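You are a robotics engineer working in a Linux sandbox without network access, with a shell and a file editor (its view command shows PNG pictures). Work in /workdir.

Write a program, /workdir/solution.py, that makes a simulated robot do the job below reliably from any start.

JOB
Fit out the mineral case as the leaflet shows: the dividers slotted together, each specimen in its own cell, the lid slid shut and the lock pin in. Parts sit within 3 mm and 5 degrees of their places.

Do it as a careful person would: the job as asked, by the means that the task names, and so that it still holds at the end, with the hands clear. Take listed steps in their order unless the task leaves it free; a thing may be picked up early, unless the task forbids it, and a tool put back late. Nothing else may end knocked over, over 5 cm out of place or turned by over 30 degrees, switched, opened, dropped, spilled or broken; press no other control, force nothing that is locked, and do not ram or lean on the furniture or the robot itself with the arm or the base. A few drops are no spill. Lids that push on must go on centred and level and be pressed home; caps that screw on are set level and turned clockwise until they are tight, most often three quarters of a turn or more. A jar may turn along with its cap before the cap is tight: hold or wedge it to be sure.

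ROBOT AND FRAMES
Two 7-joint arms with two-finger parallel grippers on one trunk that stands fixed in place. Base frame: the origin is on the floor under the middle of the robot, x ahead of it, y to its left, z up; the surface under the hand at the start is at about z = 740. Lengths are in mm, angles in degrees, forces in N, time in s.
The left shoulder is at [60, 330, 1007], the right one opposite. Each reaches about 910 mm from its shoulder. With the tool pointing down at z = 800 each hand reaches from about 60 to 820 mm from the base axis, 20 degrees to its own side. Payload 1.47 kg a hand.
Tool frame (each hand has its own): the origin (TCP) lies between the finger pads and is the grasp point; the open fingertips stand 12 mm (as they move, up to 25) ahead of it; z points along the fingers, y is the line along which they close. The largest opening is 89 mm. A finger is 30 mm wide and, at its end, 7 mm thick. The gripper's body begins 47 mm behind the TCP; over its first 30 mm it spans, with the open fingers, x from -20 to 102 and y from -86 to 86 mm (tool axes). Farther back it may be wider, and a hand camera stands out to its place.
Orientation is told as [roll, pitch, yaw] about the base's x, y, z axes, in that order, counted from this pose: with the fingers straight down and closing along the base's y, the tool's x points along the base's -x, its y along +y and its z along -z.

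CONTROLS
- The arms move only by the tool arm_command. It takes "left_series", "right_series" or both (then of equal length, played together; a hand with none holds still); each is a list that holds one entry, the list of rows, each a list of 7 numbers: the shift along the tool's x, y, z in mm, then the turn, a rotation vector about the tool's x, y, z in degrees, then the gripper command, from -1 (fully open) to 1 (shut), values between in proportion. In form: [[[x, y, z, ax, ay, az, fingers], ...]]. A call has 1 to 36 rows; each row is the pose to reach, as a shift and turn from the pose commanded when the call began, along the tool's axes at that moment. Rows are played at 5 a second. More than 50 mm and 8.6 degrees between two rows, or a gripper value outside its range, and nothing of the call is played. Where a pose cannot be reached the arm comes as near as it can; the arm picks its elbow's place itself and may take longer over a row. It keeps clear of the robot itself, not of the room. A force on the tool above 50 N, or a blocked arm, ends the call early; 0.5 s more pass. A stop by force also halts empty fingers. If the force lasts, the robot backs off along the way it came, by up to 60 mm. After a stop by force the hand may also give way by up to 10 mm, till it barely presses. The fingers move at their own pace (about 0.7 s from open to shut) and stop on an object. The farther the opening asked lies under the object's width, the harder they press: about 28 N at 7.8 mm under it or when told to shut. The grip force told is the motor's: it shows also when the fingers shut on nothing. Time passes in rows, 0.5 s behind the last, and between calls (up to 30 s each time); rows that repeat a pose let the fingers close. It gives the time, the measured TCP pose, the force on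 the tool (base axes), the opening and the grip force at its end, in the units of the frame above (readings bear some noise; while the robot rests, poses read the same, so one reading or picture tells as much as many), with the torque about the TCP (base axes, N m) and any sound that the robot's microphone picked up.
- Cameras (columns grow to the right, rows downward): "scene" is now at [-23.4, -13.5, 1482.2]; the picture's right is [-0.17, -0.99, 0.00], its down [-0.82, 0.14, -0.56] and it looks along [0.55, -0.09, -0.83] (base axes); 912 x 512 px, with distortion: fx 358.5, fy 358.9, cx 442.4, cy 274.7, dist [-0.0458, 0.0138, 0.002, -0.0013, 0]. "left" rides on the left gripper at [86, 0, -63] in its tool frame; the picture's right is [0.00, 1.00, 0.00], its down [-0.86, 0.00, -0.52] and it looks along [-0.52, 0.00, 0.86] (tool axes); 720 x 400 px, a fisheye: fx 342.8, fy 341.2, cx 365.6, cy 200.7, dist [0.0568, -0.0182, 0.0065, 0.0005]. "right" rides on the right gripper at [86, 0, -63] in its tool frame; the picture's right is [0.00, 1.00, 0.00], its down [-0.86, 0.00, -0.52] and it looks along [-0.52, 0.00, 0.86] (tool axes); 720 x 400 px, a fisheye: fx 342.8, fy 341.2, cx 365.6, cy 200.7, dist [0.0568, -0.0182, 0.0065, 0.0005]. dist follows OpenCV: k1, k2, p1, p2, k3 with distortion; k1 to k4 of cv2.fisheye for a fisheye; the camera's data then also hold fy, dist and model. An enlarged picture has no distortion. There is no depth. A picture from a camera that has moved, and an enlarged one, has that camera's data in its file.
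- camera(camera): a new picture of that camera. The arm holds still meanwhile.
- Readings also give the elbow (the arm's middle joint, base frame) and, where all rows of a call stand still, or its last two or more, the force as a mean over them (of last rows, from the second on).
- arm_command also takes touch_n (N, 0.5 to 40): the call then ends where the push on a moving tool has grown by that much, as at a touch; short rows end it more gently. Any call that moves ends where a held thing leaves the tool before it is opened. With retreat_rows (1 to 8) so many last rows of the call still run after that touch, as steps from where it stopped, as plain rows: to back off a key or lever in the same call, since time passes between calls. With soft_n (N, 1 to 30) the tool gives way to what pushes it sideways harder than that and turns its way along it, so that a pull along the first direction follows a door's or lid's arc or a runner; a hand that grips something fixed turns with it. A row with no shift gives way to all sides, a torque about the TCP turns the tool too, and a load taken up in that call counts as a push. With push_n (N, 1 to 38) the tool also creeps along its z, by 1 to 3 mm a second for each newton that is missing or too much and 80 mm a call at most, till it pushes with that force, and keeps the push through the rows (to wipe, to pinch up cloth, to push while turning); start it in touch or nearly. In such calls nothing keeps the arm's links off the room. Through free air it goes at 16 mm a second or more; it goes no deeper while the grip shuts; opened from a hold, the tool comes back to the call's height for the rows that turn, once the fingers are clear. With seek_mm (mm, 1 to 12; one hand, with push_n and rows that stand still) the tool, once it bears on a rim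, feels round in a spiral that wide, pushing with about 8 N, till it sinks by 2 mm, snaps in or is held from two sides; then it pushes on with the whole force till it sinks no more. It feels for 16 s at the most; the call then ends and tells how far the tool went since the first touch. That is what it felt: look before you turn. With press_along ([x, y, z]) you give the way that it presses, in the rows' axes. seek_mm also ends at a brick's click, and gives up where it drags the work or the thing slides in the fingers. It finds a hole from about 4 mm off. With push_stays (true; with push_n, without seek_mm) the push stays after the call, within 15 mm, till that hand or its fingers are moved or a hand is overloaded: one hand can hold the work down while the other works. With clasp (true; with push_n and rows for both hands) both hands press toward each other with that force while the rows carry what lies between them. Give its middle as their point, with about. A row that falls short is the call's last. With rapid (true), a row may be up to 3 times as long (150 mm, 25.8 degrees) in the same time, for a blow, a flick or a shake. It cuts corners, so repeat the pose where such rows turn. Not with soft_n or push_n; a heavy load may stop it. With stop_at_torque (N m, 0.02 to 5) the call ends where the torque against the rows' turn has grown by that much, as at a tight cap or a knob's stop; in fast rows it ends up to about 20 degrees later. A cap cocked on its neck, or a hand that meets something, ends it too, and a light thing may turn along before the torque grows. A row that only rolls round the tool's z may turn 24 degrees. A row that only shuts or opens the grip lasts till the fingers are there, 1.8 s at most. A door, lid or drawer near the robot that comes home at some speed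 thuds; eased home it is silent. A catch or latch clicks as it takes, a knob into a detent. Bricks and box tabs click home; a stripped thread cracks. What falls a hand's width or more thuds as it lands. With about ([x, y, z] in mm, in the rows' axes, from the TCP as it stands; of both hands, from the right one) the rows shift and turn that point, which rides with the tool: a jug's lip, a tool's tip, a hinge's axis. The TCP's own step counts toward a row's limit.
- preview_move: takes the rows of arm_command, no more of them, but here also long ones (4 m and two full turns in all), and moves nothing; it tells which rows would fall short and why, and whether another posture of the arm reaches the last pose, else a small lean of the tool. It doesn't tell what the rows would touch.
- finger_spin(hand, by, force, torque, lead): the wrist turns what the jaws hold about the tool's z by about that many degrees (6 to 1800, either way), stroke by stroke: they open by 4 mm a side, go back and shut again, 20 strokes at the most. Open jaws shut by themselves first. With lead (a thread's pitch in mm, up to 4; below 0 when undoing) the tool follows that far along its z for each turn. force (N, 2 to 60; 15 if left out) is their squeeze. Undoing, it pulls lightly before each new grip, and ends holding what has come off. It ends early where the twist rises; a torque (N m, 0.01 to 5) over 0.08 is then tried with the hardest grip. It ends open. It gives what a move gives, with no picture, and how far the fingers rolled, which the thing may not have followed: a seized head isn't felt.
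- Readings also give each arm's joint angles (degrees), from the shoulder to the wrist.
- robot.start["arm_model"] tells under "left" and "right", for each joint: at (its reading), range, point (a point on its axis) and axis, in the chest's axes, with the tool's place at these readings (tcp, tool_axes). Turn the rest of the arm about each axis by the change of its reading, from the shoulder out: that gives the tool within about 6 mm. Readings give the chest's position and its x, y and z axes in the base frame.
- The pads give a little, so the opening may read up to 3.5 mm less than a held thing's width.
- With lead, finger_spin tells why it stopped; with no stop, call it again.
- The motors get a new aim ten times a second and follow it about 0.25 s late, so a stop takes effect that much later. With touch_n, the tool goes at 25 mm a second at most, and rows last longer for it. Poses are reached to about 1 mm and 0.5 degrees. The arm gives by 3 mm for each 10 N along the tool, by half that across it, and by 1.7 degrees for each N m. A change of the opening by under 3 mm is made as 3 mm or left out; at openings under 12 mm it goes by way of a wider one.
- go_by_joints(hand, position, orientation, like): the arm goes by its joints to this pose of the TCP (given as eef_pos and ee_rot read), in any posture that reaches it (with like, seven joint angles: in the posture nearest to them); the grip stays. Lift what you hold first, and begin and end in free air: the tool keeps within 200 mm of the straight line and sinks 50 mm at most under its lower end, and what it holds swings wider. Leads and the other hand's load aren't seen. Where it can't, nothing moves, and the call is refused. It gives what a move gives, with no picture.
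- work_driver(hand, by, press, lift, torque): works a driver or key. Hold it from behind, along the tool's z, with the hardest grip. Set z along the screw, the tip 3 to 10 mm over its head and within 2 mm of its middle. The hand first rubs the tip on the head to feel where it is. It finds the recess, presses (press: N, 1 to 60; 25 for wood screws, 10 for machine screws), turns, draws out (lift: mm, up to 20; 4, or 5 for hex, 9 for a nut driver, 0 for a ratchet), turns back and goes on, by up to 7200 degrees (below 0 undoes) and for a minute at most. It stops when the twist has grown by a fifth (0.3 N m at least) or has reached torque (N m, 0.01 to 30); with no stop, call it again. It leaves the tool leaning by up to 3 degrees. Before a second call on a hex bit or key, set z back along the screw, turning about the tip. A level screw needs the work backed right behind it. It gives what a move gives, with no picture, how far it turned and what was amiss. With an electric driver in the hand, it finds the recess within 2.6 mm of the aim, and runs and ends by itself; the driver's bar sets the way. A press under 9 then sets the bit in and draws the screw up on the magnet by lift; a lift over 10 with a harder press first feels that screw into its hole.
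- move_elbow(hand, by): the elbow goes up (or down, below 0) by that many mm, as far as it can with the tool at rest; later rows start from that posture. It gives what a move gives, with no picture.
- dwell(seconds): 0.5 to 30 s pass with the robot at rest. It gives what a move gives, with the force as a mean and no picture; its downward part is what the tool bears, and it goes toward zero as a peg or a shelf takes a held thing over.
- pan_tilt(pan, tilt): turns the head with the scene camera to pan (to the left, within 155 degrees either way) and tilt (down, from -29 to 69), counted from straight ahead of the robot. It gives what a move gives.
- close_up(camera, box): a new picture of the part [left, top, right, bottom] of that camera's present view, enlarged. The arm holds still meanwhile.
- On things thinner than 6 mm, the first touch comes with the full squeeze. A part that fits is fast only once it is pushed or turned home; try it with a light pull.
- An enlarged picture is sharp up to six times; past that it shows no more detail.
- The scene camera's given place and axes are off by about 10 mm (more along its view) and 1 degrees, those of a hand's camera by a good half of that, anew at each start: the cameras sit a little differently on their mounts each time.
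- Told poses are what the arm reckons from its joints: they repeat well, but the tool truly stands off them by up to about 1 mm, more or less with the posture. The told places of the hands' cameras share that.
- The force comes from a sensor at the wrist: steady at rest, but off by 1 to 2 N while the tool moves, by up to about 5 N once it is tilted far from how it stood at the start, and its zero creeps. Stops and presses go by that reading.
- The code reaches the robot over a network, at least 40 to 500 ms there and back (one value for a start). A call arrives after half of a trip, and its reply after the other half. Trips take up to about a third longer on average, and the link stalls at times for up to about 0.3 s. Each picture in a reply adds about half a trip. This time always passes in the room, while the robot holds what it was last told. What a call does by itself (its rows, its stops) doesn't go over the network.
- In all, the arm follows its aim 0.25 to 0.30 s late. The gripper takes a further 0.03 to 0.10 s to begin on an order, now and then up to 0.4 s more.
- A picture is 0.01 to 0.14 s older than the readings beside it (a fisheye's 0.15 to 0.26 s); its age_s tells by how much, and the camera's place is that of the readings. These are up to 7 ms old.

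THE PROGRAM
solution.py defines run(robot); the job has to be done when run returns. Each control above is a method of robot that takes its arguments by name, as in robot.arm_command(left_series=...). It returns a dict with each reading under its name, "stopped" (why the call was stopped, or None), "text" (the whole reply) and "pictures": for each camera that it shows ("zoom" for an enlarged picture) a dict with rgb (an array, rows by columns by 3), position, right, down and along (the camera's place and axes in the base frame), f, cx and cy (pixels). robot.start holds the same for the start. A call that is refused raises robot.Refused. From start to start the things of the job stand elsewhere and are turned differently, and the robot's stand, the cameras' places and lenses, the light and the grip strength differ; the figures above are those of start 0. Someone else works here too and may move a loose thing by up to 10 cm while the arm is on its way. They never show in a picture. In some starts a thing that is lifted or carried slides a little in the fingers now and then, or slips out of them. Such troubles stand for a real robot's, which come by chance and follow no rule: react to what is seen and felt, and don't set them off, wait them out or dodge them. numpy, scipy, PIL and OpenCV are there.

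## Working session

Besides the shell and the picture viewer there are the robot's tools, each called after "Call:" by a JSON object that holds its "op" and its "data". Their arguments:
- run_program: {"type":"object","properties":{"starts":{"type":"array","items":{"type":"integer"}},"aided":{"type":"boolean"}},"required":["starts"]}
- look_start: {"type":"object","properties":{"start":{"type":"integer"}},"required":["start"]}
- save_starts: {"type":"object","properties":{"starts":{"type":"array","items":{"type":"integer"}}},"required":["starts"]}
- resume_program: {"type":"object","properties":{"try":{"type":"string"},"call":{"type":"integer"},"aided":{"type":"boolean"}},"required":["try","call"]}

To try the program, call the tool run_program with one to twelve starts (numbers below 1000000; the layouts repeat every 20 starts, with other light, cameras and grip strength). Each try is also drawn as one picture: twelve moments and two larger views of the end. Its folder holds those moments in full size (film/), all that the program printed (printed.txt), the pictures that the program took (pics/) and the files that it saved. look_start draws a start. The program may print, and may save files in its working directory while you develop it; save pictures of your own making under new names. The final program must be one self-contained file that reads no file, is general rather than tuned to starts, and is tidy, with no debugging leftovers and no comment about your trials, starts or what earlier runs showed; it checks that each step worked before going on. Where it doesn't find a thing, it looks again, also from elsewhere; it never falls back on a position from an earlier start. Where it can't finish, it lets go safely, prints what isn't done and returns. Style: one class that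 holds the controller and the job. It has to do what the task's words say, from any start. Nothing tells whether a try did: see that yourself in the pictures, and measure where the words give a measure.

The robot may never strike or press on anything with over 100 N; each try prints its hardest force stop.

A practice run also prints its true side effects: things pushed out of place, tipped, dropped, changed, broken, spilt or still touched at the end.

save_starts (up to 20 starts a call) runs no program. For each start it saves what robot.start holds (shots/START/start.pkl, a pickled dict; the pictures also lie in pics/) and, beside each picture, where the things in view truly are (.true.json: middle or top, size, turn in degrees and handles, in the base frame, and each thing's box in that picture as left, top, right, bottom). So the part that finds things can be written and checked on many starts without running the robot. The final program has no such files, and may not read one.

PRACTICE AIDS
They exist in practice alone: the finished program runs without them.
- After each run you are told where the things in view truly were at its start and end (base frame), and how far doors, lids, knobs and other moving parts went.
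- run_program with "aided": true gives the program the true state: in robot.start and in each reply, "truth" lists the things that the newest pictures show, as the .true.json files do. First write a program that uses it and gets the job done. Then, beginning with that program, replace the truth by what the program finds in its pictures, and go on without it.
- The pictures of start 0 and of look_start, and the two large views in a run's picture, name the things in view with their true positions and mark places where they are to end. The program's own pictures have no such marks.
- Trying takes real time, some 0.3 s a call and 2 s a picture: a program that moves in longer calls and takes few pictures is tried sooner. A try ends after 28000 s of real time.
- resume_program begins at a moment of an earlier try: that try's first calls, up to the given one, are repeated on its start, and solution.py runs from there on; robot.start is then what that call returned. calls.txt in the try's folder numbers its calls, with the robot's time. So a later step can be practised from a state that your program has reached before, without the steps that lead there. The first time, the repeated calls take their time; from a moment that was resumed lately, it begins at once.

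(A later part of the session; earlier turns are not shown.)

```bash
cd /workdir; cat src/30_camera.py src/40_models.py src/50_fit.py
```

```text
    # ---------------------------------------------------------------- cameras

    def view_of(self, camera, picture):
        axes = np.array([picture["right"], picture["down"], picture["along"]], float).T
        told = shift(*picture["position"])
        told[:3, :3] = Rotation.from_matrix(axes).as_matrix()
        rgb = np.asarray(picture["rgb"], np.float32)
        view = SimpleNamespace(
            camera=camera, told=told, rgb=rgb, tone=cv2.GaussianBlur(np.sqrt(rgb + 4.0), (0, 0), 0.9),
            focal=np.array([picture["f"], picture.get("fy", picture["f"])]),
            centre=np.array([picture["cx"], picture["cy"]]),
            model=picture.get("model"), dist=picture.get("dist"), tool=None, gap=None)
        if camera != "scene":
            view.tool, view.gap = told @ inv(CAMERA_MOUNT), self.gap(camera)
        return view

    def look(self, camera, points=None, margin=12.0):
        """A new picture; with points, a close-up that holds them. A hand first comes to rest."""
        if camera != "scene":
            self.rest()
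        if points is None:
            picture = self.robot.camera(camera=camera)["pictures"][camera]
        else:
            whole = self.view_of(camera, self.lens[camera])
            if camera != "scene":
                whole.told = self.aim[camera] @ CAMERA_MOUNT
            pixels = self.project(whole, points)
            size = np.array(whole.rgb.shape[1::-1], float) - 1.0
            low = np.clip(pixels.min(0) - margin, 0.0, size - 60.0)
            high = np.clip(pixels.max(0) + margin, low + 60.0, size)
            picture = self.robot.close_up(camera=camera, box=[*map(float, low), *map(float, high)])
            picture = picture["pictures"]["zoom"]
        view = self.view_of(camera, picture)
        if camera != "scene" and norm(self.force(camera)) < 4.0:
            self.aim[camera] = view.tool
        return view

    def eye(self, view, correction=None):
        correction = self.correction[view.camera] if correction is None else correction
        return view.told @ nudge(correction)

    def project(self, view, points, correction=None):
        correction = self.correction[view.camera] if correction is None else correction
        x, y, z = np.moveaxis(apply(inv(self.eye(view, correction)), points), -1, 0)
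        if view.model == "fisheye":
            radius = np.hypot(x, y) + 1e-9
            angle = np.arctan2(radius, z)
            scale = angle * np.polyval([*view.dist[::-1], 1.0], angle ** 2) / radius
            x, y = x * scale, y * scale
        else:
            z = np.maximum(z, 1e-3)
            x, y = x / z, y / z
            if view.model:
                k1, k2, p1, p2, k3 = view.dist
                r2 = x * x + y * y
                scale = np.polyval([k3, k2, k1, 1.0], r2)
                x, y = (x * scale + 2 * p1 * x * y + p2 * (r2 + 2 * x * x),
                        y * scale + 2 * p2 * x * y + p1 * (r2 + 2 * y * y))
        return np.stack([x, y], -1) * view.focal * (1.0 + correction[6] / 100.0) + view.centre

    def sample(self, view, points, image=None):
        """The picture's values at a 2-d array of points, and which of them it shows."""
        pixels = self.project(view, points).astype(np.float32)
        image = view.rgb if image is None else image
        values = cv2.remap(image, pixels[..., 0], pixels[..., 1], cv2.INTER_LINEAR,
                           borderMode=cv2.BORDER_REPLICATE)
        return values, self.shows(view, points, pixels)

    def shows(self, view, points, pixels, border=3.0):
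        size = np.array(view.rgb.shape[1::-1])
        shown = ((pixels > border) & (pixels < size - 1 - border)).all(-1)
        if view.tool is not None:
            to_tool = inv(view.tool)
            shown[shown] = ~self.hidden(apply(to_tool, points[shown]), apply(to_tool, self.eye(view)[:3, 3]),
                                        self.finger_boxes(view.gap), -1.0)
        return shown

    def finger_boxes(self, gap):
        tip, half = self.fingertip(gap), gap / 2.0
        boxes = [(-20, 20, -55, 55, -120, -47)]
        for side in (-1, 1):
            boxes += [(-15, 15, side * half, side * (half + 12), tip - 42, tip),
                      (-15, 15, side * (half + 3), side * (half + 50), -60, tip - 42)]
        return boxes

    @staticmethod
    def hidden(points, eye, boxes, shrink=0.5):
        """Which points have one of the boxes between them and the eye."""
        blocked = np.zeros(len(points), bool)
        rate = 1.0 / (eye - points + 1e-9)
        for box in np.array(boxes, float).reshape(-1, 3, 2):
            first, second = (box.min(1) + shrink - points) * rate, (box.max(1) - shrink - points) * rate
            enter, leave = np.minimum(first, second).max(1), np.maximum(first, second).min(1)
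            blocked |= (leave > np.maximum(enter, 0.0)) & (enter < 1.0)
        return blocked

    @staticmethod
    def lattice(pose, xs, ys, z=0.0):
        x, y = np.meshgrid(xs, ys)
        return apply(pose, np.stack([x, y, np.full_like(x, z, float)], -1))

    # ---------------------------------------------------------------- edge models of the parts

    @staticmethod
    def edge_model(edges, boxes, shade=None, turned=False):
        """Samples edges (start, end, spacing, and perhaps the side from which alone it counts).
        With a shade, the part is taken to be the brighter side in it, which lies to the
        left of each edge as seen from above."""
        points, along, facing, index = [], [], [], []
        for number, (start, end, spacing, *side) in enumerate(edges):
            start, way = np.array(start, float), np.subtract(end, start)
            count = max(1, round(norm(way) / spacing))
            points.append(start + np.outer((np.arange(count) + 0.5) / count, way))
            along += [way / norm(way)] * count
            facing += [side[0] if side else np.zeros(3)] * count
            index += [number] * count
        return SimpleNamespace(points=np.vstack(points), along=np.array(along), facing=np.array(facing),
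                               index=np.array(index), boxes=boxes, shade=shade, turned=turned)

    @staticmethod
    def outline(edges, bottom):
        """Turns top edges into the silhouette of a slab: where its side shows, the bottom edge counts."""
        both = []
        for start, end, spacing in edges:
            outward = np.cross(np.subtract(end, start), (0, 0, 1))
            both += [(start, end, spacing, -outward), ((*start[:2], bottom), (*end[:2], bottom), spacing, outward)]
        return both

    @staticmethod
    def rectangle(x0, x1, y0, y1, z, spacing, inset=0.0):
        return [((x0 + inset, y0, z), (x1 - inset, y0, z), spacing),
                ((x1, y0 + inset, z), (x1, y1 - inset, z), spacing),
                ((x1 - inset, y1, z), (x0 + inset, y1, z), spacing),
                ((x0, y1 - inset, z), (x0, y0 + inset, z), spacing)]

    def case_model(self):
        """The case with what has been put into it so far."""
        top = FLOOR + DIVIDER_HEIGHT
        edges = [((-122.5, -89, RIM), (-122.5, 89, RIM), 5), ((-113.5, -80, RIM), (-113.5, 80, RIM), 5)]
        boxes = [(-122.5, -113.5, -92, 92, 0, RIM), (106.5, 122.5, -92, 92, 0, LEDGE)]
        for side in (-1, 1):
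            edges += [((-120, side * 92, RIM), (120, side * 92, RIM), 5),
                      ((-111, side * 83, RIM), (102, side * 83, RIM), 5)]
            boxes += [(-122.5, 122.5, side * 83, side * 92, 0, LEDGE), (-122.5, 122.5, side * 87, side * 92, 0, RIM),
                      (-122.5, 105, side * 83, side * 92, 46, RIM)]
        if self.lid_on:
            return self.edge_model(edges, boxes + [(106.5, 122.5, -86, 86, LEDGE, LEDGE + HANDLE_TOP)])
        edges += [((x, -80, LEDGE), (x, 80, LEDGE), 4) for x in (106.5, 122.5)]
        edges += self.rectangle(HOLE_X - 2.8, HOLE_X + 2.8, -2.8, 2.8, LEDGE, 1.2, 1.0)
        for name, cell in CELLS.items():
            x, y = cell[:2, 3]
            if name in self.filled:
                boxes += [(x - 25, x + 25, y - 25, y + 25, 0, FLOOR + BASE_TOP), (x - 14, x + 14, y - 12, y + 16, 0, 35)]
            for turn in (0, 90, 180, 270):
                side = flat(x, y, 0.0, turn)
                beyond = apply(side, (PITCH, 0, 0))
                if abs(beyond[0] - GRID_X) > 100 or abs(beyond[1]) > 80:
                    edges += [(apply(side, (out, -19, z)), apply(side, (out, 19, z)), 5)
                              for out, z in ((25, FLOOR), (29, top))]
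                    boxes.append(apply(side, [(25, -25, 0), (29, 25, top - 4)]).T.ravel())
        for kind, seat in (DIVIDER_SEATS[k] for k in self.seated):
            half = DIVIDER_LENGTH[kind] / 2.0
            for middle in np.arange(28.0 - half, half, PITCH):
                edges += [(apply(seat, (middle - 20, y, DIVIDER_HEIGHT)), apply(seat, (middle + 20, y, DIVIDER_HEIGHT)), 8)
                          for y in (-2, 2)]
            boxes.append(apply(seat, [(-half, -2, 0), (half, 2, DIVIDER_HEIGHT)]).T.ravel())
        return self.edge_model(edges, boxes)

    def lid_model(self):
        edges = [((-117, -80, 3), (-117, 80, 3), 5), ((-99.7, -67, 4), (-99.7, 67, 4), 5)]
        edges += self.rectangle(106.5, 122.5, -86, 86, HANDLE_TOP, 3, 2)
        edges += self.rectangle(HOLE_X - 2.6, HOLE_X + 2.6, -2.6, 2.6, HANDLE_TOP, 0.4, 2.0)
        for side in (-1, 1):
            edges += [((-98, side * y, 4), (104, side * y, 4), 5) for y in (69.3, 86)]
        return self.edge_model(edges, [(106.5, 122.5, -86, 86, 0, HANDLE_TOP)])

    def divider_model(self, kind):
        half, top = DIVIDER_LENGTH[kind] / 2.0, DIVIDER_HEIGHT
        stops = [-half, -58, -50, -4, 4, 50, 58, half] if kind == "long" else [-half, half]
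        edges = []
        for start, end in zip(stops[::2], stops[1::2]):
            edges += [((start + 1, -2, top), (end - 1, -2, top), 3), ((end - 1, 2, top), (start + 1, 2, top), 3)]
            for x, side in ((start, -1), (end, 1)):
                edges.append(((x, -0.8 * side, top), (x, 0.8 * side, top), 0.2 if abs(x) == half else 0.5))
        return self.edge_model(edges, [(-half, half, -2, 2, 0, top)], shade=SHADES["wood on red"])

    def specimen_model(self, with_label):
        edges = self.outline(self.rectangle(-23.5, 23.5, -23.5, 23.5, BASE_TOP, 1.2, 1.0), 2.0)
        if with_label:
            label = self.rectangle(-18.0, 18.0, -22.1, -15.9, BASE_TOP + 0.5, 0.0, 0.7)
            edges += [(start, end, spacing) for (start, end, _), spacing in zip(label, (2.0, 0.3, 2.0, 0.3))]
        return self.edge_model(edges, [(-12, 12, -12, 12, BASE_TOP, 26)], shade=SHADES["white"])

    def pin_model(self):
        profile = [(-14.8, 0.0), (-14.0, 3.5), (-12.0, 7.0), (-0.5, 7.0), (0.5, 2.25), (23.5, 2.25), (27.5, 1.0), (27.6, 0.0)]
        edges = []
        for (x0, r0), (x1, r1), spacing in zip(profile, profile[1:], (2, 2, 0.7, 2, 0.8, 0.5, 0.4)):
            edges += [((x0, -r0, 0), (x1, -r1, 0), spacing), ((x1, r1, 0), (x0, r0, 0), spacing)]
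        return self.edge_model(edges, [], shade=SHADES["brass"], turned=True)

    # ---------------------------------------------------------------- fitting models to pictures

    def in_sight(self, model, eye):
        """Which of a model's points count for an eye at this place in the model's frame."""
        return (((eye - model.points) * model.facing).sum(1) >= 0.0) & ~self.hidden(model.points, eye, model.boxes)

    def match_edges(self, view, model, pose, reach):
        """For each model point in sight, the likeliest edge within reach (mm) across it."""
        eye = apply(inv(pose), self.eye(view)[:3, 3])
        to_eye = rot("x", np.degrees(np.arctan2(-eye[1], eye[2])) if model.turned else 0.0)
        points = apply(to_eye, model.points)
        pixels = self.project(view, apply(pose, points))
        keep = self.shows(view, apply(pose, points), pixels, 6.0) & self.in_sight(model, eye)
        if keep.sum() < 4:
            return None
        points, pixels = points[keep], pixels[keep]
        tangent = self.project(view, apply(pose, points + 0.5 * apply(to_eye, model.along[keep]))) - pixels
        tangent /= norm(tangent, axis=1)[:, None] + 1e-9
        normal = np.c_[tangent[:, 1], -tangent[:, 0]]
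        scale = view.focal[0] / norm(points - eye, axis=1)
        span = reach * scale.mean() + 1.5
        offsets = np.arange(-np.ceil(span) - 1.0, np.ceil(span) + 1.1, 0.5)
        profile = 0.0
        for along in np.linspace(-1.0, 1.0, 3) * np.clip(0.6 * scale.mean(), 1.0, 3.0):
            at = (pixels[:, None] + offsets[:, None] * normal[:, None] + along * tangent[:, None]).astype(np.float32)
            profile = profile + cv2.remap(view.tone, at[..., 0], at[..., 1], cv2.INTER_CUBIC,
                                          borderMode=cv2.BORDER_REPLICATE) / 3.0
        if model.shade:
            profile = model.shade(profile)
        change, offsets = profile[:, 2:] - profile[:, :-2], offsets[1:-1]
        strength = change if model.shade else norm(change, axis=-1)
        peaks = (strength[:, 1:-1] >= strength[:, 2:]) & (strength[:, 1:-1] > strength[:, :-2])
        merit = peaks * strength[:, 1:-1] * np.exp(-0.5 * (offsets[1:-1] / (0.7 * span)) ** 2)
        rows, best = np.arange(len(merit)), merit.argmax(1) + 1
        before, at_peak, after = (strength[rows, best + k] for k in (-1, 0, 1))
        offset = offsets[best] + 0.25 * np.clip((before - after) / np.minimum(before - 2 * at_peak + after, -1e-6), -2, 2)
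        found = peaks.any(1) & (at_peak > max(0.15, 2.0 * np.percentile(abs(strength), 25)))
        return SimpleNamespace(view=view, points=points, index=model.index[keep], normal=normal,
                               pixels=pixels + normal * offset[:, None], scale=scale, found=found)

    def misses(self, match, pose, correction=None):
        """The distances in mm from the model's edges to the matched ones."""
        off = self.project(match.view, apply(pose, match.points), correction) - match.pixels
        return (off * match.normal).sum(1) / match.scale

    @staticmethod
    def solve(residuals, values, spread, weight, tolerance):
        """Robust Gauss-Newton steps; spread says how far each value is expected to be from zero."""
        spread = np.asarray(spread, float)
        free = np.flatnonzero(spread)
        values, error = values.copy(), residuals(values)
        slopes = np.stack([(residuals(values + 0.01 * np.eye(len(values))[k]) - error) / 0.01 for k in free], 1)
        stiffness = (0.3 / spread[free]) ** 2
        for _ in range(8):
            weighted = slopes.T * weight / (1.0 + (error / tolerance) ** 2)
            step = np.linalg.solve(weighted @ slopes + np.diag(stiffness), -weighted @ error - stiffness * values[free])
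            values[free] += step
            error = error + slopes @ step
        return values

    def track(self, model, pose, views, spread=ON_TABLE, reach=3.0, pivot=(0.0, 0.0, 0.0)):
        """Pulls a pose onto the pictures' edges. Its score is the share of points that then agree."""
        def moved(values):
            return pose @ shift(*pivot) @ nudge(values) @ shift(*np.negative(pivot))

        values = np.zeros(6)
        for distance in (reach, 0.7 * reach, 0.5 * reach, 1.0, 0.7):
            matches = [match for view in views if (match := self.match_edges(view, model, moved(values), distance))]
            if not matches:
                return SimpleNamespace(pose=pose, score=0.0, seen=0, agree=np.zeros(0, bool), index=np.zeros(0, int))
            found = np.concatenate([match.found for match in matches])
            values = self.solve(lambda trial: np.concatenate([self.misses(match, moved(trial)) for match in matches]),
                                values, spread, found, 0.25 * distance)
        agree = np.concatenate([match.found & (abs(self.misses(match, moved(values))) < 0.3 + 0.5 / match.scale)
                                for match in matches])
        return SimpleNamespace(pose=moved(values), score=agree.mean(), seen=len(agree), agree=agree,
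                               index=np.concatenate([match.index for match in matches]))

    def edge_field(self, views, points, cell, shade):
        """Edge directions on a lattice as complex numbers: of the gradient if a shade is given,
        else at twice its angle, which leaves out which side is the brighter."""
        total, count = 0.0, 0.0
        for view in views:
            blur = 0.4 * cell * view.focal[0] / norm(points.mean((0, 1)) - view.told[:3, 3])
            tone, shown = self.sample(view, points, cv2.GaussianBlur(view.tone, (0, 0), max(blur, 0.3)))
            tone = shade(tone) if shade else tone
            field = (cv2.Sobel(tone, cv2.CV_32F, 1, 0) + 1j * cv2.Sobel(tone, cv2.CV_32F, 0, 1)) / 8.0
            if shade:
                field /= abs(field) + 0.35
            else:
                field = (field ** 2).sum(-1)
                field /= abs(field) + 0.06
            total, count = total + field * shown, count + shown
        return (total / np.maximum(count, 1)).astype(np.complex64)

    def search(self, model, views, frame, span, yaws, cell, count=1, apart=6.0):
        """The poses in the frame's xy plane, within span of its origin, where the model's level
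        edges correlate best with the pictures; the best comes first."""
        level = abs(model.along[:, 2]) < 0.1
        spots = model.points[level, 0] + 1j * model.points[level, 1]
        across = 1j * (model.along[level, 0] + 1j * model.along[level, 1])
        heights = np.round(model.points[level, 2] / 2.0)
        extent = np.broadcast_to(span, 2)
        size = [fft.next_fast_len(int(2 * (half + abs(spots).max()) / cell) + 4) for half in extent]
        xs, ys = ((np.arange(n) - n // 2) * cell for n in size)
        layers = [(chosen, fft.fft2(self.edge_field(
            views, self.lattice(frame, xs, ys, model.points[level, 2][chosen].mean()), cell, model.shade)))
            for chosen in (heights == height for height in np.unique(heights))]
        inside = (abs(xs) <= extent[0]) & (abs(ys) <= extent[1])[:, None]
        power = 1 if model.shade else 2
        candidates = []
        for yaw in yaws:
            turn, spectrum = np.exp(1j * np.radians(yaw)), 0.0
            shown = self.in_sight(model, apply(inv(frame @ rot("z", yaw)), self.eye(views[0])[:3, 3]))[level]
            for layer, field in layers:
                chosen = layer & shown
                at = spots[chosen] * turn / cell
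                template = np.zeros(field.shape, np.complex64)
                np.add.at(template, (np.round(at.imag).astype(int), np.round(at.real).astype(int)),
                          (across[chosen] * turn) ** power)
                spectrum = spectrum + field * fft.fft2(template).conj()
            score = np.where(inside, fft.ifft2(spectrum).real / shown.sum(), -1.0).astype(np.float32)
            rows, columns = np.nonzero(inside & (score >= cv2.dilate(score, np.ones((5, 5), np.uint8))))
            best = np.argsort(-score[rows, columns])[:count]
            candidates += [(score[r, c], xs[c] + 1j * ys[r], turn) for r, c in zip(rows[best], columns[best])]
        kept = []
        for score, place, turn in sorted(candidates, key=lambda candidate: -candidate[0]):
            if all(abs(place - other) + abs(turn - other_turn) * abs(spots).max() > apart for _, other, other_turn in kept):
                kept.append((score, place, turn))
                if len(kept) == count:
                    break
        return [SimpleNamespace(pose=frame @ flat(place.real, place.imag, 0.0, np.angle(turn, deg=True)), match=score)
                for score, place, turn in kept]

    def find(self, model, views, frame, span, yaws, cell, tries=4, spread=ON_TABLE):
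        """The best fit that tracking makes of the search's best candidates."""
        fits = [self.track(model, candidate.pose, views, spread, reach=2.5 * max(cell, 1.0))
                for candidate in self.search(model, views, frame, span, yaws, cell, tries)]
        return max(fits, key=lambda fit: fit.score - 5.0 / (fit.seen + 1))

    def adjust_camera(self, camera, model, pose, sightings, pose_spread, camera_spread):
        """Corrects a camera's mount and focal length, and the model's pose, so that all views agree.
        A sighting is a view with the model's fit to that view alone."""
        values = np.r_[np.zeros(6), self.correction[camera]]
        matches = [self.match_edges(view, model, fit.pose, 0.8) for view, fit in sightings]
        for tolerance in (8.0, 2.0, 0.6, 0.3, 0.3):
            values = self.solve(
                lambda trial: np.concatenate([self.misses(match, pose @ nudge(trial), trial[6:]) for match in matches]),
                values, np.r_[pose_spread, camera_spread], np.concatenate([match.found for match in matches]), tolerance)
        self.correction[camera] = values[6:]
        return pose @ nudge(values)
```

```bash
cd /workdir; cat src/60_table.py src/70_case.py
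```

```text
    # ---------------------------------------------------------------- the map of the table

    def map_table(self):
        """Marks all that is not bare felt, and measures the distances to the cards that stand behind."""
        points = self.lattice(np.eye(4), MAP_X, MAP_Y, TABLE)
        rgb = cv2.GaussianBlur(self.sample(self.look("scene"), points)[0], (0, 0), 0.8) + 10.0
        middle = (abs(points[..., 0] - 540.0) < 110.0) & (abs(points[..., 1]) < 350.0)
        tone = np.log(rgb / np.median(rgb[middle], 0))
        hue = tone - tone.mean(-1, keepdims=True)
        other = ndimage.binary_opening((norm(hue, axis=-1) > 0.13) | (tone.mean(-1) > 0.5), np.ones((2, 2)))
        patches, _ = ndimage.label(ndimage.binary_opening(~other, np.ones((3, 3))))
        self.occupied = ~np.isin(patches, patches[middle & (patches > 0)])
        if self.loose.get("lid"):
            self.occupied |= self.area(self.loose["lid"][0], 130.0, 94.0)
        pale = ndimage.binary_fill_holes((tone[..., 2] > 0.6) & (points[..., 0] > 560.0) | (points[..., 0] > 990.0))
        self.to_cards = 5.0 * ndimage.distance_transform_edt(~ndimage.binary_opening(pale, np.ones((15, 15))))

    def area(self, pose, half_x, half_y):
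        """The map's cells within a rectangle about this pose."""
        local = self.lattice(inv(pose), MAP_X, MAP_Y)
        return (abs(local[..., 0]) < half_x) & (abs(local[..., 1]) < half_y)

    @staticmethod
    def map_at(layer, points):
        rows, columns = (np.clip(np.round((points[..., k] - axis[0]) / 5.0).astype(int), 0, len(axis) - 1)
                         for k, axis in ((1, MAP_Y), (0, MAP_X)))
        return layer[rows, columns]

    def clear_of_cards(self, points, margin):
        """The cards lean back, so a point may lie the farther behind their feet the higher it is."""
        return self.map_at(self.to_cards, points - np.outer(points[:, 2] - TABLE, (CARD_SLOPE, 0, 0))).min() > margin

    def specimen_areas(self):
        return {name: self.area(poses[0], 33.0, 33.0) for name, poses in self.loose.items() if name in CELLS and poses}

    def free_spots(self, near, room, taken=False):
        """Spots of bare felt with that much room round them; the near and roomy ones come first."""
        blocked = np.any([self.occupied | taken | self.area(self.case, 130.0, 100.0), *self.specimen_areas().values()], 0)
        clearance = 5.0 * ndimage.distance_transform_edt(np.pad(~blocked, 1))[1:-1:3, 1:-1:3]
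        points = self.lattice(np.eye(4), MAP_X, MAP_Y, TABLE)[::3, ::3][clearance > room]
        cost = norm(points[:, :2] - near[:2], axis=1) - 4.0 * np.minimum(clearance[clearance > room], room + 25.0)
        return points[np.argsort(cost)]

    # ---------------------------------------------------------------- finding the parts

    def table_views(self):
        self.park()
        return [self.look("scene", corners((x - 190, x + 190), (y - 270, y + 270), TABLE))
                for x in (380, 680) for y in (320, -90, -500)]

    def survey(self):
        """Finds the case and all loose parts with the scene camera."""
        views = self.table_views()
        fit = self.find(self.case_model(), views, self.case, 130.0, np.arange(-30, 31, 2), 2.0)
        if norm(step_of(inv(self.case) @ fit.pose)) > (12.0 if self.lid_on else 4.0):
            self.case = fit.pose
        left = [kind for number, (kind, _) in enumerate(DIVIDER_SEATS) if number not in self.seated]
        whole = flat(540.0, -100.0, TABLE, 0.0), (330.0, 680.0)
        self.loose = {name: self.spot(name, views, *whole) for name in {*left, "pin", *["lid"] * (not self.lid_on)}}
        self.map_table()
        self.loose.update(self.spot_specimens(views, *whole))

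    def beside_case(self, pose, margin):
        x, y, _ = abs(apply(inv(self.case), pose[:3, 3]))
        return x > 122.5 + margin or y > 92.0 + margin

    def spot(self, name, views, frame, span):
        """Places where a part seems to lie, the likeliest first."""
        if name in CELLS:
            return self.spot_specimens(views, frame, span).get(name, [])
        model = self.models[name]
        if name == "lid":
            found = self.search(model, views, frame, span, np.arange(0, 360, 2), 2.5, 8, 60.0)
            return [it.pose for it in found if self.beside_case(it.pose, 40.0) and it.match > 0.5][:2]
        frame = frame @ shift(0, 0, 7.0)
        if name == "pin":
            found = self.search(model, views, frame, span, np.arange(0, 360, 10), 1.5, 12, 40.0)
            return [it.pose for it in found if self.beside_case(it.pose, 0.0) and it.match > 0.35][:3]
        found = self.search(model, views, frame, span, np.arange(0, 180, 1.5), 1.5, 8, 20.0)
        return [it.pose for it in found if self.beside_case(it.pose, 10.0) and it.match > 0.45][:4]

    def spot_specimens(self, views, frame, span):
        """Finds specimens by their square bases and names them by their colours."""
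        model, names = self.models["base"], [name for name in CELLS if name not in self.filled]
        if not names:
            return {}
        found = self.search(model, views, frame, span, np.arange(0, 90, 6), 1.5, 24, 55.0)
        poses = [self.track(model, it.pose, views).pose for it in found if it.match > 0.6
                 and self.beside_case(it.pose, 15.0) and self.map_at(self.to_cards, it.pose[:3, 3]) > 0.0]
        unlike = np.array([self.unlikeness(self.colour(views, pose), names) for pose in poses]).reshape(-1, len(names))
        return {names[column]: [self.label_to_front(views, poses[row], 1.55)]
                for row, column in zip(*linear_sum_assignment(np.minimum(unlike, 6.0))) if unlike[row, column] < 6.0}

    def colour(self, views, pose):
        """A specimen's colour against that of its own base, which cancels the light's."""
        def values(points):
            return np.concatenate([rgb[shown] for rgb, shown in (self.sample(view, points) for view in views)] + [np.ones((1, 3))])

        across = np.linspace(-7.0, 7.0, 8)
        mineral = values(np.vstack([self.lattice(pose, across, across, z) for z in (10, 14, 18)]))
        base = values(np.vstack([self.lattice(pose @ rot("z", turn), np.linspace(-20, 20, 15), [20.0], BASE_TOP)
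                                 for turn in (0, 90, 180, 270)]))
        return np.log((np.median(mineral, 0) + 10.0) / (np.percentile(base, 65, axis=0) + 10.0))

    @staticmethod
    def unlikeness(colour, names):
        off = np.array([colour - COLOURS[name] for name in names])
        return np.hypot(norm(off - off.mean(1, keepdims=True), axis=1) / 0.12, off.mean(1) / 0.3)

    def label_to_front(self, views, pose, threshold):
        """Turns a specimen's pose so that the side with the print is its front. If no side
        shows print above the threshold, the label lies behind the mineral."""
        sides, prints = [pose @ rot("z", turn) for turn in (0, 90, 180, 270)], []
        strip = self.lattice(np.eye(4), np.arange(-14.0, 14.1, 0.5), np.arange(-21.0, -16.9, 0.5), BASE_TOP)
        for side in sides:
            contrasts, seen = [], 0.0
            for view in views:
                tone, shown = self.sample(view, apply(side, strip), view.tone.mean(-1))
                shown &= ~self.hidden(strip.reshape(-1, 3), apply(inv(side), self.eye(view)[:3, 3]),
                                      [(-14, 14, -13, 15, BASE_TOP, 28)]).reshape(shown.shape)
                seen = max(seen, shown.mean())
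                if shown.mean() > 0.4:
                    change = 100.0 * abs(tone[:, 2:] - tone[:, :-2]) / tone[:, 1:-1]
                    contrasts.append(np.percentile(change[shown[:, 1:-1]], 65))
            prints.append(max(contrasts, default=threshold - 0.3 * seen))
        return sides[int(np.argmax(prints))]

    def candidates(self, name):
        """Where to look for a part: where it was seen, where a new survey sees it, and where
        the hands' cameras see it from above."""
        yield from list(self.loose.get(name, []))
        self.survey()
        yield from list(self.loose.get(name, []))
        behind = self.case[:2, 3] + (150.0, 0.0)
        for x, y in [behind] + [(x, y) for y in (-550, -200, 100, 380) for x in (420, 640)]:
            for hand in SHOULDER if y < 0 else reversed(SHOULDER):
                if (pose := self.viewpoint(hand, (x, y, TABLE), 220.0)) is not None:
                    self.go(hand, pose, FULL_GAP)
                    yield from self.spot(name, [self.look(hand)], flat(x - 30.0, y, TABLE, 0.0), (170.0, 260.0))[:1]
                    break

    def inspect(self, hand, name, pose):
        """A part's exact pose from a close-up, or None if it is not about there."""
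        model = self.models["base" if name in CELLS else name]
        view = self.look(hand, np.vstack([apply(shift(*offset) @ pose, model.points)
                                          for offset in corners((-15, 15), (-15, 15))]))
        if name in DIVIDER_LENGTH:
            fit = self.find(model, [view], pose, (25.0, 14.0), np.arange(-3, 3.1, 1), 1.0, spread=FLAT_ON_TABLE)
        elif name == "lid":
            fit = self.find(model, [view], pose, 25.0, np.arange(-4, 4.1, 1), 1.5, spread=FLAT_ON_TABLE)
        else:
            fit = self.find(model, [view], pose, 22.0, np.arange(-20, 21, 4), 1.0, spread=FLAT_ON_TABLE)
        if fit.score < 0.7:
            return None
        return self.label_to_front([view], fit.pose, 6.0) if name in CELLS else fit.pose

    def approach(self, name, plan, opening, distance):
        """Brings a hand over a part. plan names the hand and the grip for a pose of the part."""
        for pose in self.candidates(name):
            for _ in range(3):
                if (choice := plan(pose)) is None:
                    break
                hand, grip = choice
                self.go(hand, pose @ grip @ shift(0, 0, -distance), opening)
                expected, pose = pose, self.inspect(hand, name, pose)
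                if pose is None:
                    break
                if norm(step_of(inv(expected) @ pose)) < 15.0:
                    others = [other for other in self.loose.get(name, []) if norm((other - pose)[:2, 3]) > 20.0]
                    self.loose[name] = [pose] + others
                    return hand, grip, pose
        raise RuntimeError("it is nowhere to be seen within reach")

    # ---------------------------------------------------------------- the case

    def prepare(self):
        """Finds the case, calibrates all three cameras on it and surveys the table."""
        for hand in reversed(SHOULDER):
            self.go_by_joints(hand, *PARKED[hand])
        self.active = None
        self.robot.pan_tilt(pan=-6.0, tilt=54.0)
        self.lens["scene"] = self.robot.camera(camera="scene")["pictures"]["scene"]
        model = self.case_model()
        found = self.search(model, self.table_views(), flat(520.0, -100.0, TABLE, 0.0), (300.0, 500.0),
                            np.arange(0, 180, 2), 2.5, 3, 120.0)
        for candidate in found:
            self.case = candidate.pose
            if self.calibrate("right") or self.calibrate("right"):
                break
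        else:
            raise RuntimeError("the case is nowhere to be seen")
        self.require(self.calibrate("left") or self.calibrate("left"), "the left camera does not see the case")
        self.park()
        view = self.look("scene", apply(self.case, CASE_OUTLINE), 30.0)
        fit = self.sight_case(view, [self.case], 50.0, (-20, -10, 0, 10, 20))
        self.require(fit.score > 0.5, "the scene camera does not see the case")
        self.adjust_camera("scene", model, self.case, [(view, fit)], (0, 0, 0, 0, 0, 0), (10, 10, 15, 1, 1, 1, 0.3))
        self.survey()

    def sight_case(self, view, poses, span, heights):
        """The case as a camera sees it whose place is not yet known exactly."""
        return max((self.find(self.case_model(), [view], pose @ shift(0, 0, height), span, np.arange(-4, 4.1, 1),
                              1.5, 4, NEARLY_LEVEL) for pose in poses for height in heights), key=lambda fit: fit.score)

    def calibrate(self, hand):
        """Looks at the case from five sides and corrects the hand's camera so that they agree."""
        self.use(hand)
        model, case, sightings = self.case_model(), self.case, []
        for distance, turn, side in ((200, 0, -60), (200, 0, 60), (160, 80, 0), (160, -80, 0), (130, 0, 0)):
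            if (pose := self.viewpoint(hand, case[:3, 3], distance, turn, side)) is None:
                continue
            if not self.travel(hand, pose, CRUISE, FULL_GAP) and norm((self.aim[hand] - pose)[:3, 3]) > 40.0:
                continue
            view = self.look(hand, apply(case, 1.2 * CASE_OUTLINE + (0, 0, RIM)))
            if sightings:
                fit = self.sight_case(view, [case], 30.0, (-1.5, 1.5))
            else:
                rough = self.search(model, [view], case, 110.0, np.arange(-4, 4.1, 2), 2.5)[0].pose
                fit = self.sight_case(view, [rough, rough @ rot("z", 180.0)], 25.0, (-9, -4.5, 0, 4.5, 9))
            if fit.score > 0.6:
                case = flat(*fit.pose[:3, 3], yaw_of(fit.pose))
                sightings.append((view, fit))
            elif not sightings:
                return False
        if len(sightings) < 4:
            return False
        self.case = flat(*case[:2, 3], TABLE, yaw_of(case))
        for _ in range(2):
            self.case = self.adjust_camera(hand, model, self.case, sightings, (30, 30, 0, 0, 0, 5), (6, 6, 6, 1, 1, 1, 1))
            sightings = [(view, self.track(model, self.case, [view], (1, 1, 1, 0.3, 0.3, 0.3), 1.5)) for view, _ in sightings]
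        if all(fit.score > 0.6 and norm(step_of(inv(self.case) @ fit.pose)) < 2.5 for _, fit in sightings):
            return True
        self.correction[hand] = np.zeros(7)
        return False

    def refit_case(self, view):
        """Follows a small shift of the case. Tells whether the view shows it there."""
        fit = self.track(self.case_model(), self.case, [view], FLAT_ON_TABLE, 2.5)
        if fit.score > 0.5:
            self.case = flat(*fit.pose[:2, 3], TABLE, yaw_of(fit.pose))
        return fit.score > 0.5

    def locate_case(self, hand):
        """Looks from high up for a case that has been shifted."""
        pose = self.viewpoint(hand, self.case[:3, 3], 210.0)
        self.require(pose is not None, "the case is out of sight")
        self.go(hand, pose)
        fit = self.find(self.case_model(), [self.look(hand)], self.case, 120.0, np.arange(-30, 31, 2), 2.0)
        self.require(fit.score > 0.5, "the case is not where it was")
        self.case = fit.pose

    def bring_case(self, suitable):
        """Slides the case over the felt, if need be, till it stands where suitable(case, spare) holds."""
        for _ in range(8):
            if suitable(self.case, 0.0):
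                return
            self.survey()
            path = self.plan_slide(suitable)
            swept = np.any([self.area(pose, 135.0, 105.0) for pose in path[2:]], 0)
            in_the_way = [name for name, area in self.specimen_areas().items()
                          if (area & swept & ~self.area(self.case, 140.0, 110.0)).any()]
            for name in in_the_way:
                self.relay(name, *self.approach(name, lambda pose: self.choose(SPECIMEN_GRIPS, [pose]), 46.0, 65.0), swept)
            self.slide_case(path)
        raise RuntimeError("the case could not be brought within reach")

    def plan_slide(self, suitable):
        """The cheapest path to a suitable pose, in steps of 10 mm and 6 degrees. It keeps to bare
        felt, but at a price it crosses specimens, which can be moved, and the strip that the case hides."""
        own = self.area(self.case, 140.0, 110.0)
        eye = np.array(self.lens["scene"]["position"])
        shadow = shift(*(self.case[:2, 3] - eye[:2]) * RIM / (eye[2] - TABLE - RIM), 0.0) @ self.case
        doubtful = np.any([self.area(shadow, 148.0, 115.0) & (self.to_cards > 50.0), *self.specimen_areas().values()], 0)
        fixed = self.occupied & ~own & ~ndimage.binary_dilation(doubtful, iterations=2)
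        turns, steps = np.arange(-180.0, 181.0, 6.0), np.arange(-300.0, 301.0, 10.0)
        places = self.lattice(shift(*self.case[:3, 3]), steps, steps)
        reach = np.arange(-170.0, 171.0, 5.0)
        cost = []
        for turn in turns:
            local = self.lattice(rot("z", -yaw_of(self.case) - turn), reach, reach)
            footprint = ((abs(local[..., 0]) < 132.0) & (abs(local[..., 1]) < 101.0)).astype(np.float32)
            blocked, hindered = (self.map_at(cv2.filter2D(layer.astype(np.float32), -1, footprint), places) > 0.5
                                 for layer in (fixed, doubtful & ~own))
            cost.append(1.0 + 10.0 * hindered + 1e4 * blocked)
        cost = np.array(cost)
        index = np.arange(cost.size).reshape(cost.shape)
        first, second = (np.concatenate([np.delete(index, end, axis).ravel() for axis in range(3)]) for end in (-1, 0))
        graph = csr_matrix((cost.flat[first] + cost.flat[second], (first, second)), (cost.size, cost.size))
        distance, before = csgraph.dijkstra(graph, False, cost.size // 2, True, limit=5e3)

        def state(node):
            turn, row, column = np.unravel_index(node, cost.shape)
            return np.r_[places[row, column], yaw_of(self.case) + turns[turn]]

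        goals = index[::2, ::2, ::2][np.isfinite(distance).reshape(cost.shape)[::2, ::2, ::2]]
        nodes = [next((node for node in goals[np.argsort(distance[goals])] if suitable(flat(*state(node)), 15.0)), None)]
        self.require(nodes[0] is not None, "there is no room to slide the case to")
        while before[nodes[0]] >= 0:
            nodes.insert(0, before[nodes[0]])
        states = np.pad([state(node) for node in nodes], ((1, 1), (0, 0)), "edge")
        return [flat(*smooth) for smooth in ndimage.uniform_filter1d(states, 3, 0, mode="nearest")]

    def slide_case(self, path):
        """Pinches a wall and takes the case along the path for as long as that grip can follow."""
        def steps(option):
            hand, grip = option
            return next((k for k, pose in enumerate(path) if not self.usable(hand, pose @ grip, 3.0)), len(path))

        hand, grip = max(((hand, grip) for hand in SHOULDER for grip in WALL_GRIPS), key=steps)
        path = path[:steps((hand, grip))]
        self.require(len(path) > 2, "no wall of the case is within reach")
        self.go(hand, self.case @ grip @ shift(0, 0, -70), 25.0)
        view = self.look(hand)
        fit = self.find(self.case_model(), [view], self.case, 10.0, (-2, -1, 0, 1, 2), 1.0)
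        self.require(fit.score > 0.5, "the case is not where it was")
        self.grasp(hand, fit.pose @ grip, (4.0, 13.0), 25.0)
        self.load = None
        arrived = self.move(hand, *(pose @ grip for pose in path), stride=7.0, turn=3.0)
        self.case = self.aim[hand] @ inv(grip)
        self.case = flat(*self.case[:2, 3], TABLE, yaw_of(self.case))
        self.release(hand, 25.0)
        self.locate_case(hand)
        self.require(arrived, "the case stuck on its way")

    def fillable(self, case, spare):
        """Whether the right hand reaches all cells."""
        return all(self.choose(SQUARE_GRIPS, [case @ cell], ["right"], spare) for cell in CELLS.values())

    def lid_way(self, case):
        return [case @ shift(x, 0.0, LEDGE) for x in (240.0, 120.0, 0.0)]

    def closable(self, case, spare):
        """Whether a hand can take the lid from where it lies and slide it in, and the pin can follow."""
        outline = apply(case, corners((122.5, 240.0, 365.0), (-86, 86), LEDGE))
        front = MAP_X[np.argmin(self.occupied.all(0))]
        return (outline[:, 0].min() > front - 60.0 + spare and self.clear_of_cards(outline, 20.0 + spare)
                and any(self.can_lean(hand, case @ PIN_SEAT, spare) for hand in SHOULDER)
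                and any(self.choose([grip], self.loose["lid"][:1], [hand])
                        and self.choose([grip], self.lid_way(case), [hand], spare)
                        for grip in LID_GRIPS for hand in SHOULDER))

    def align(self, hand, seat, held, height, measure):
        """Carries the load to that height over its seat in the case and finds both again.
        measure(view, pose) tells the load's true pose. Returns its pose in the tool's frame."""
        for _ in range(3):
            self.carry(hand, shift(0, 0, height) @ self.case @ seat @ inv(held))
            view = self.look(hand, apply(self.aim[hand], [(92, 0, 11), (-50, 0, 11), (20, 80, 40), (20, -80, 40)]), 0.0)
            if self.refit_case(view):
                return inv(view.tool) @ measure(view, view.tool @ held)
            self.locate_case(hand)
        raise RuntimeError("the case is not to be seen under the hand")
```

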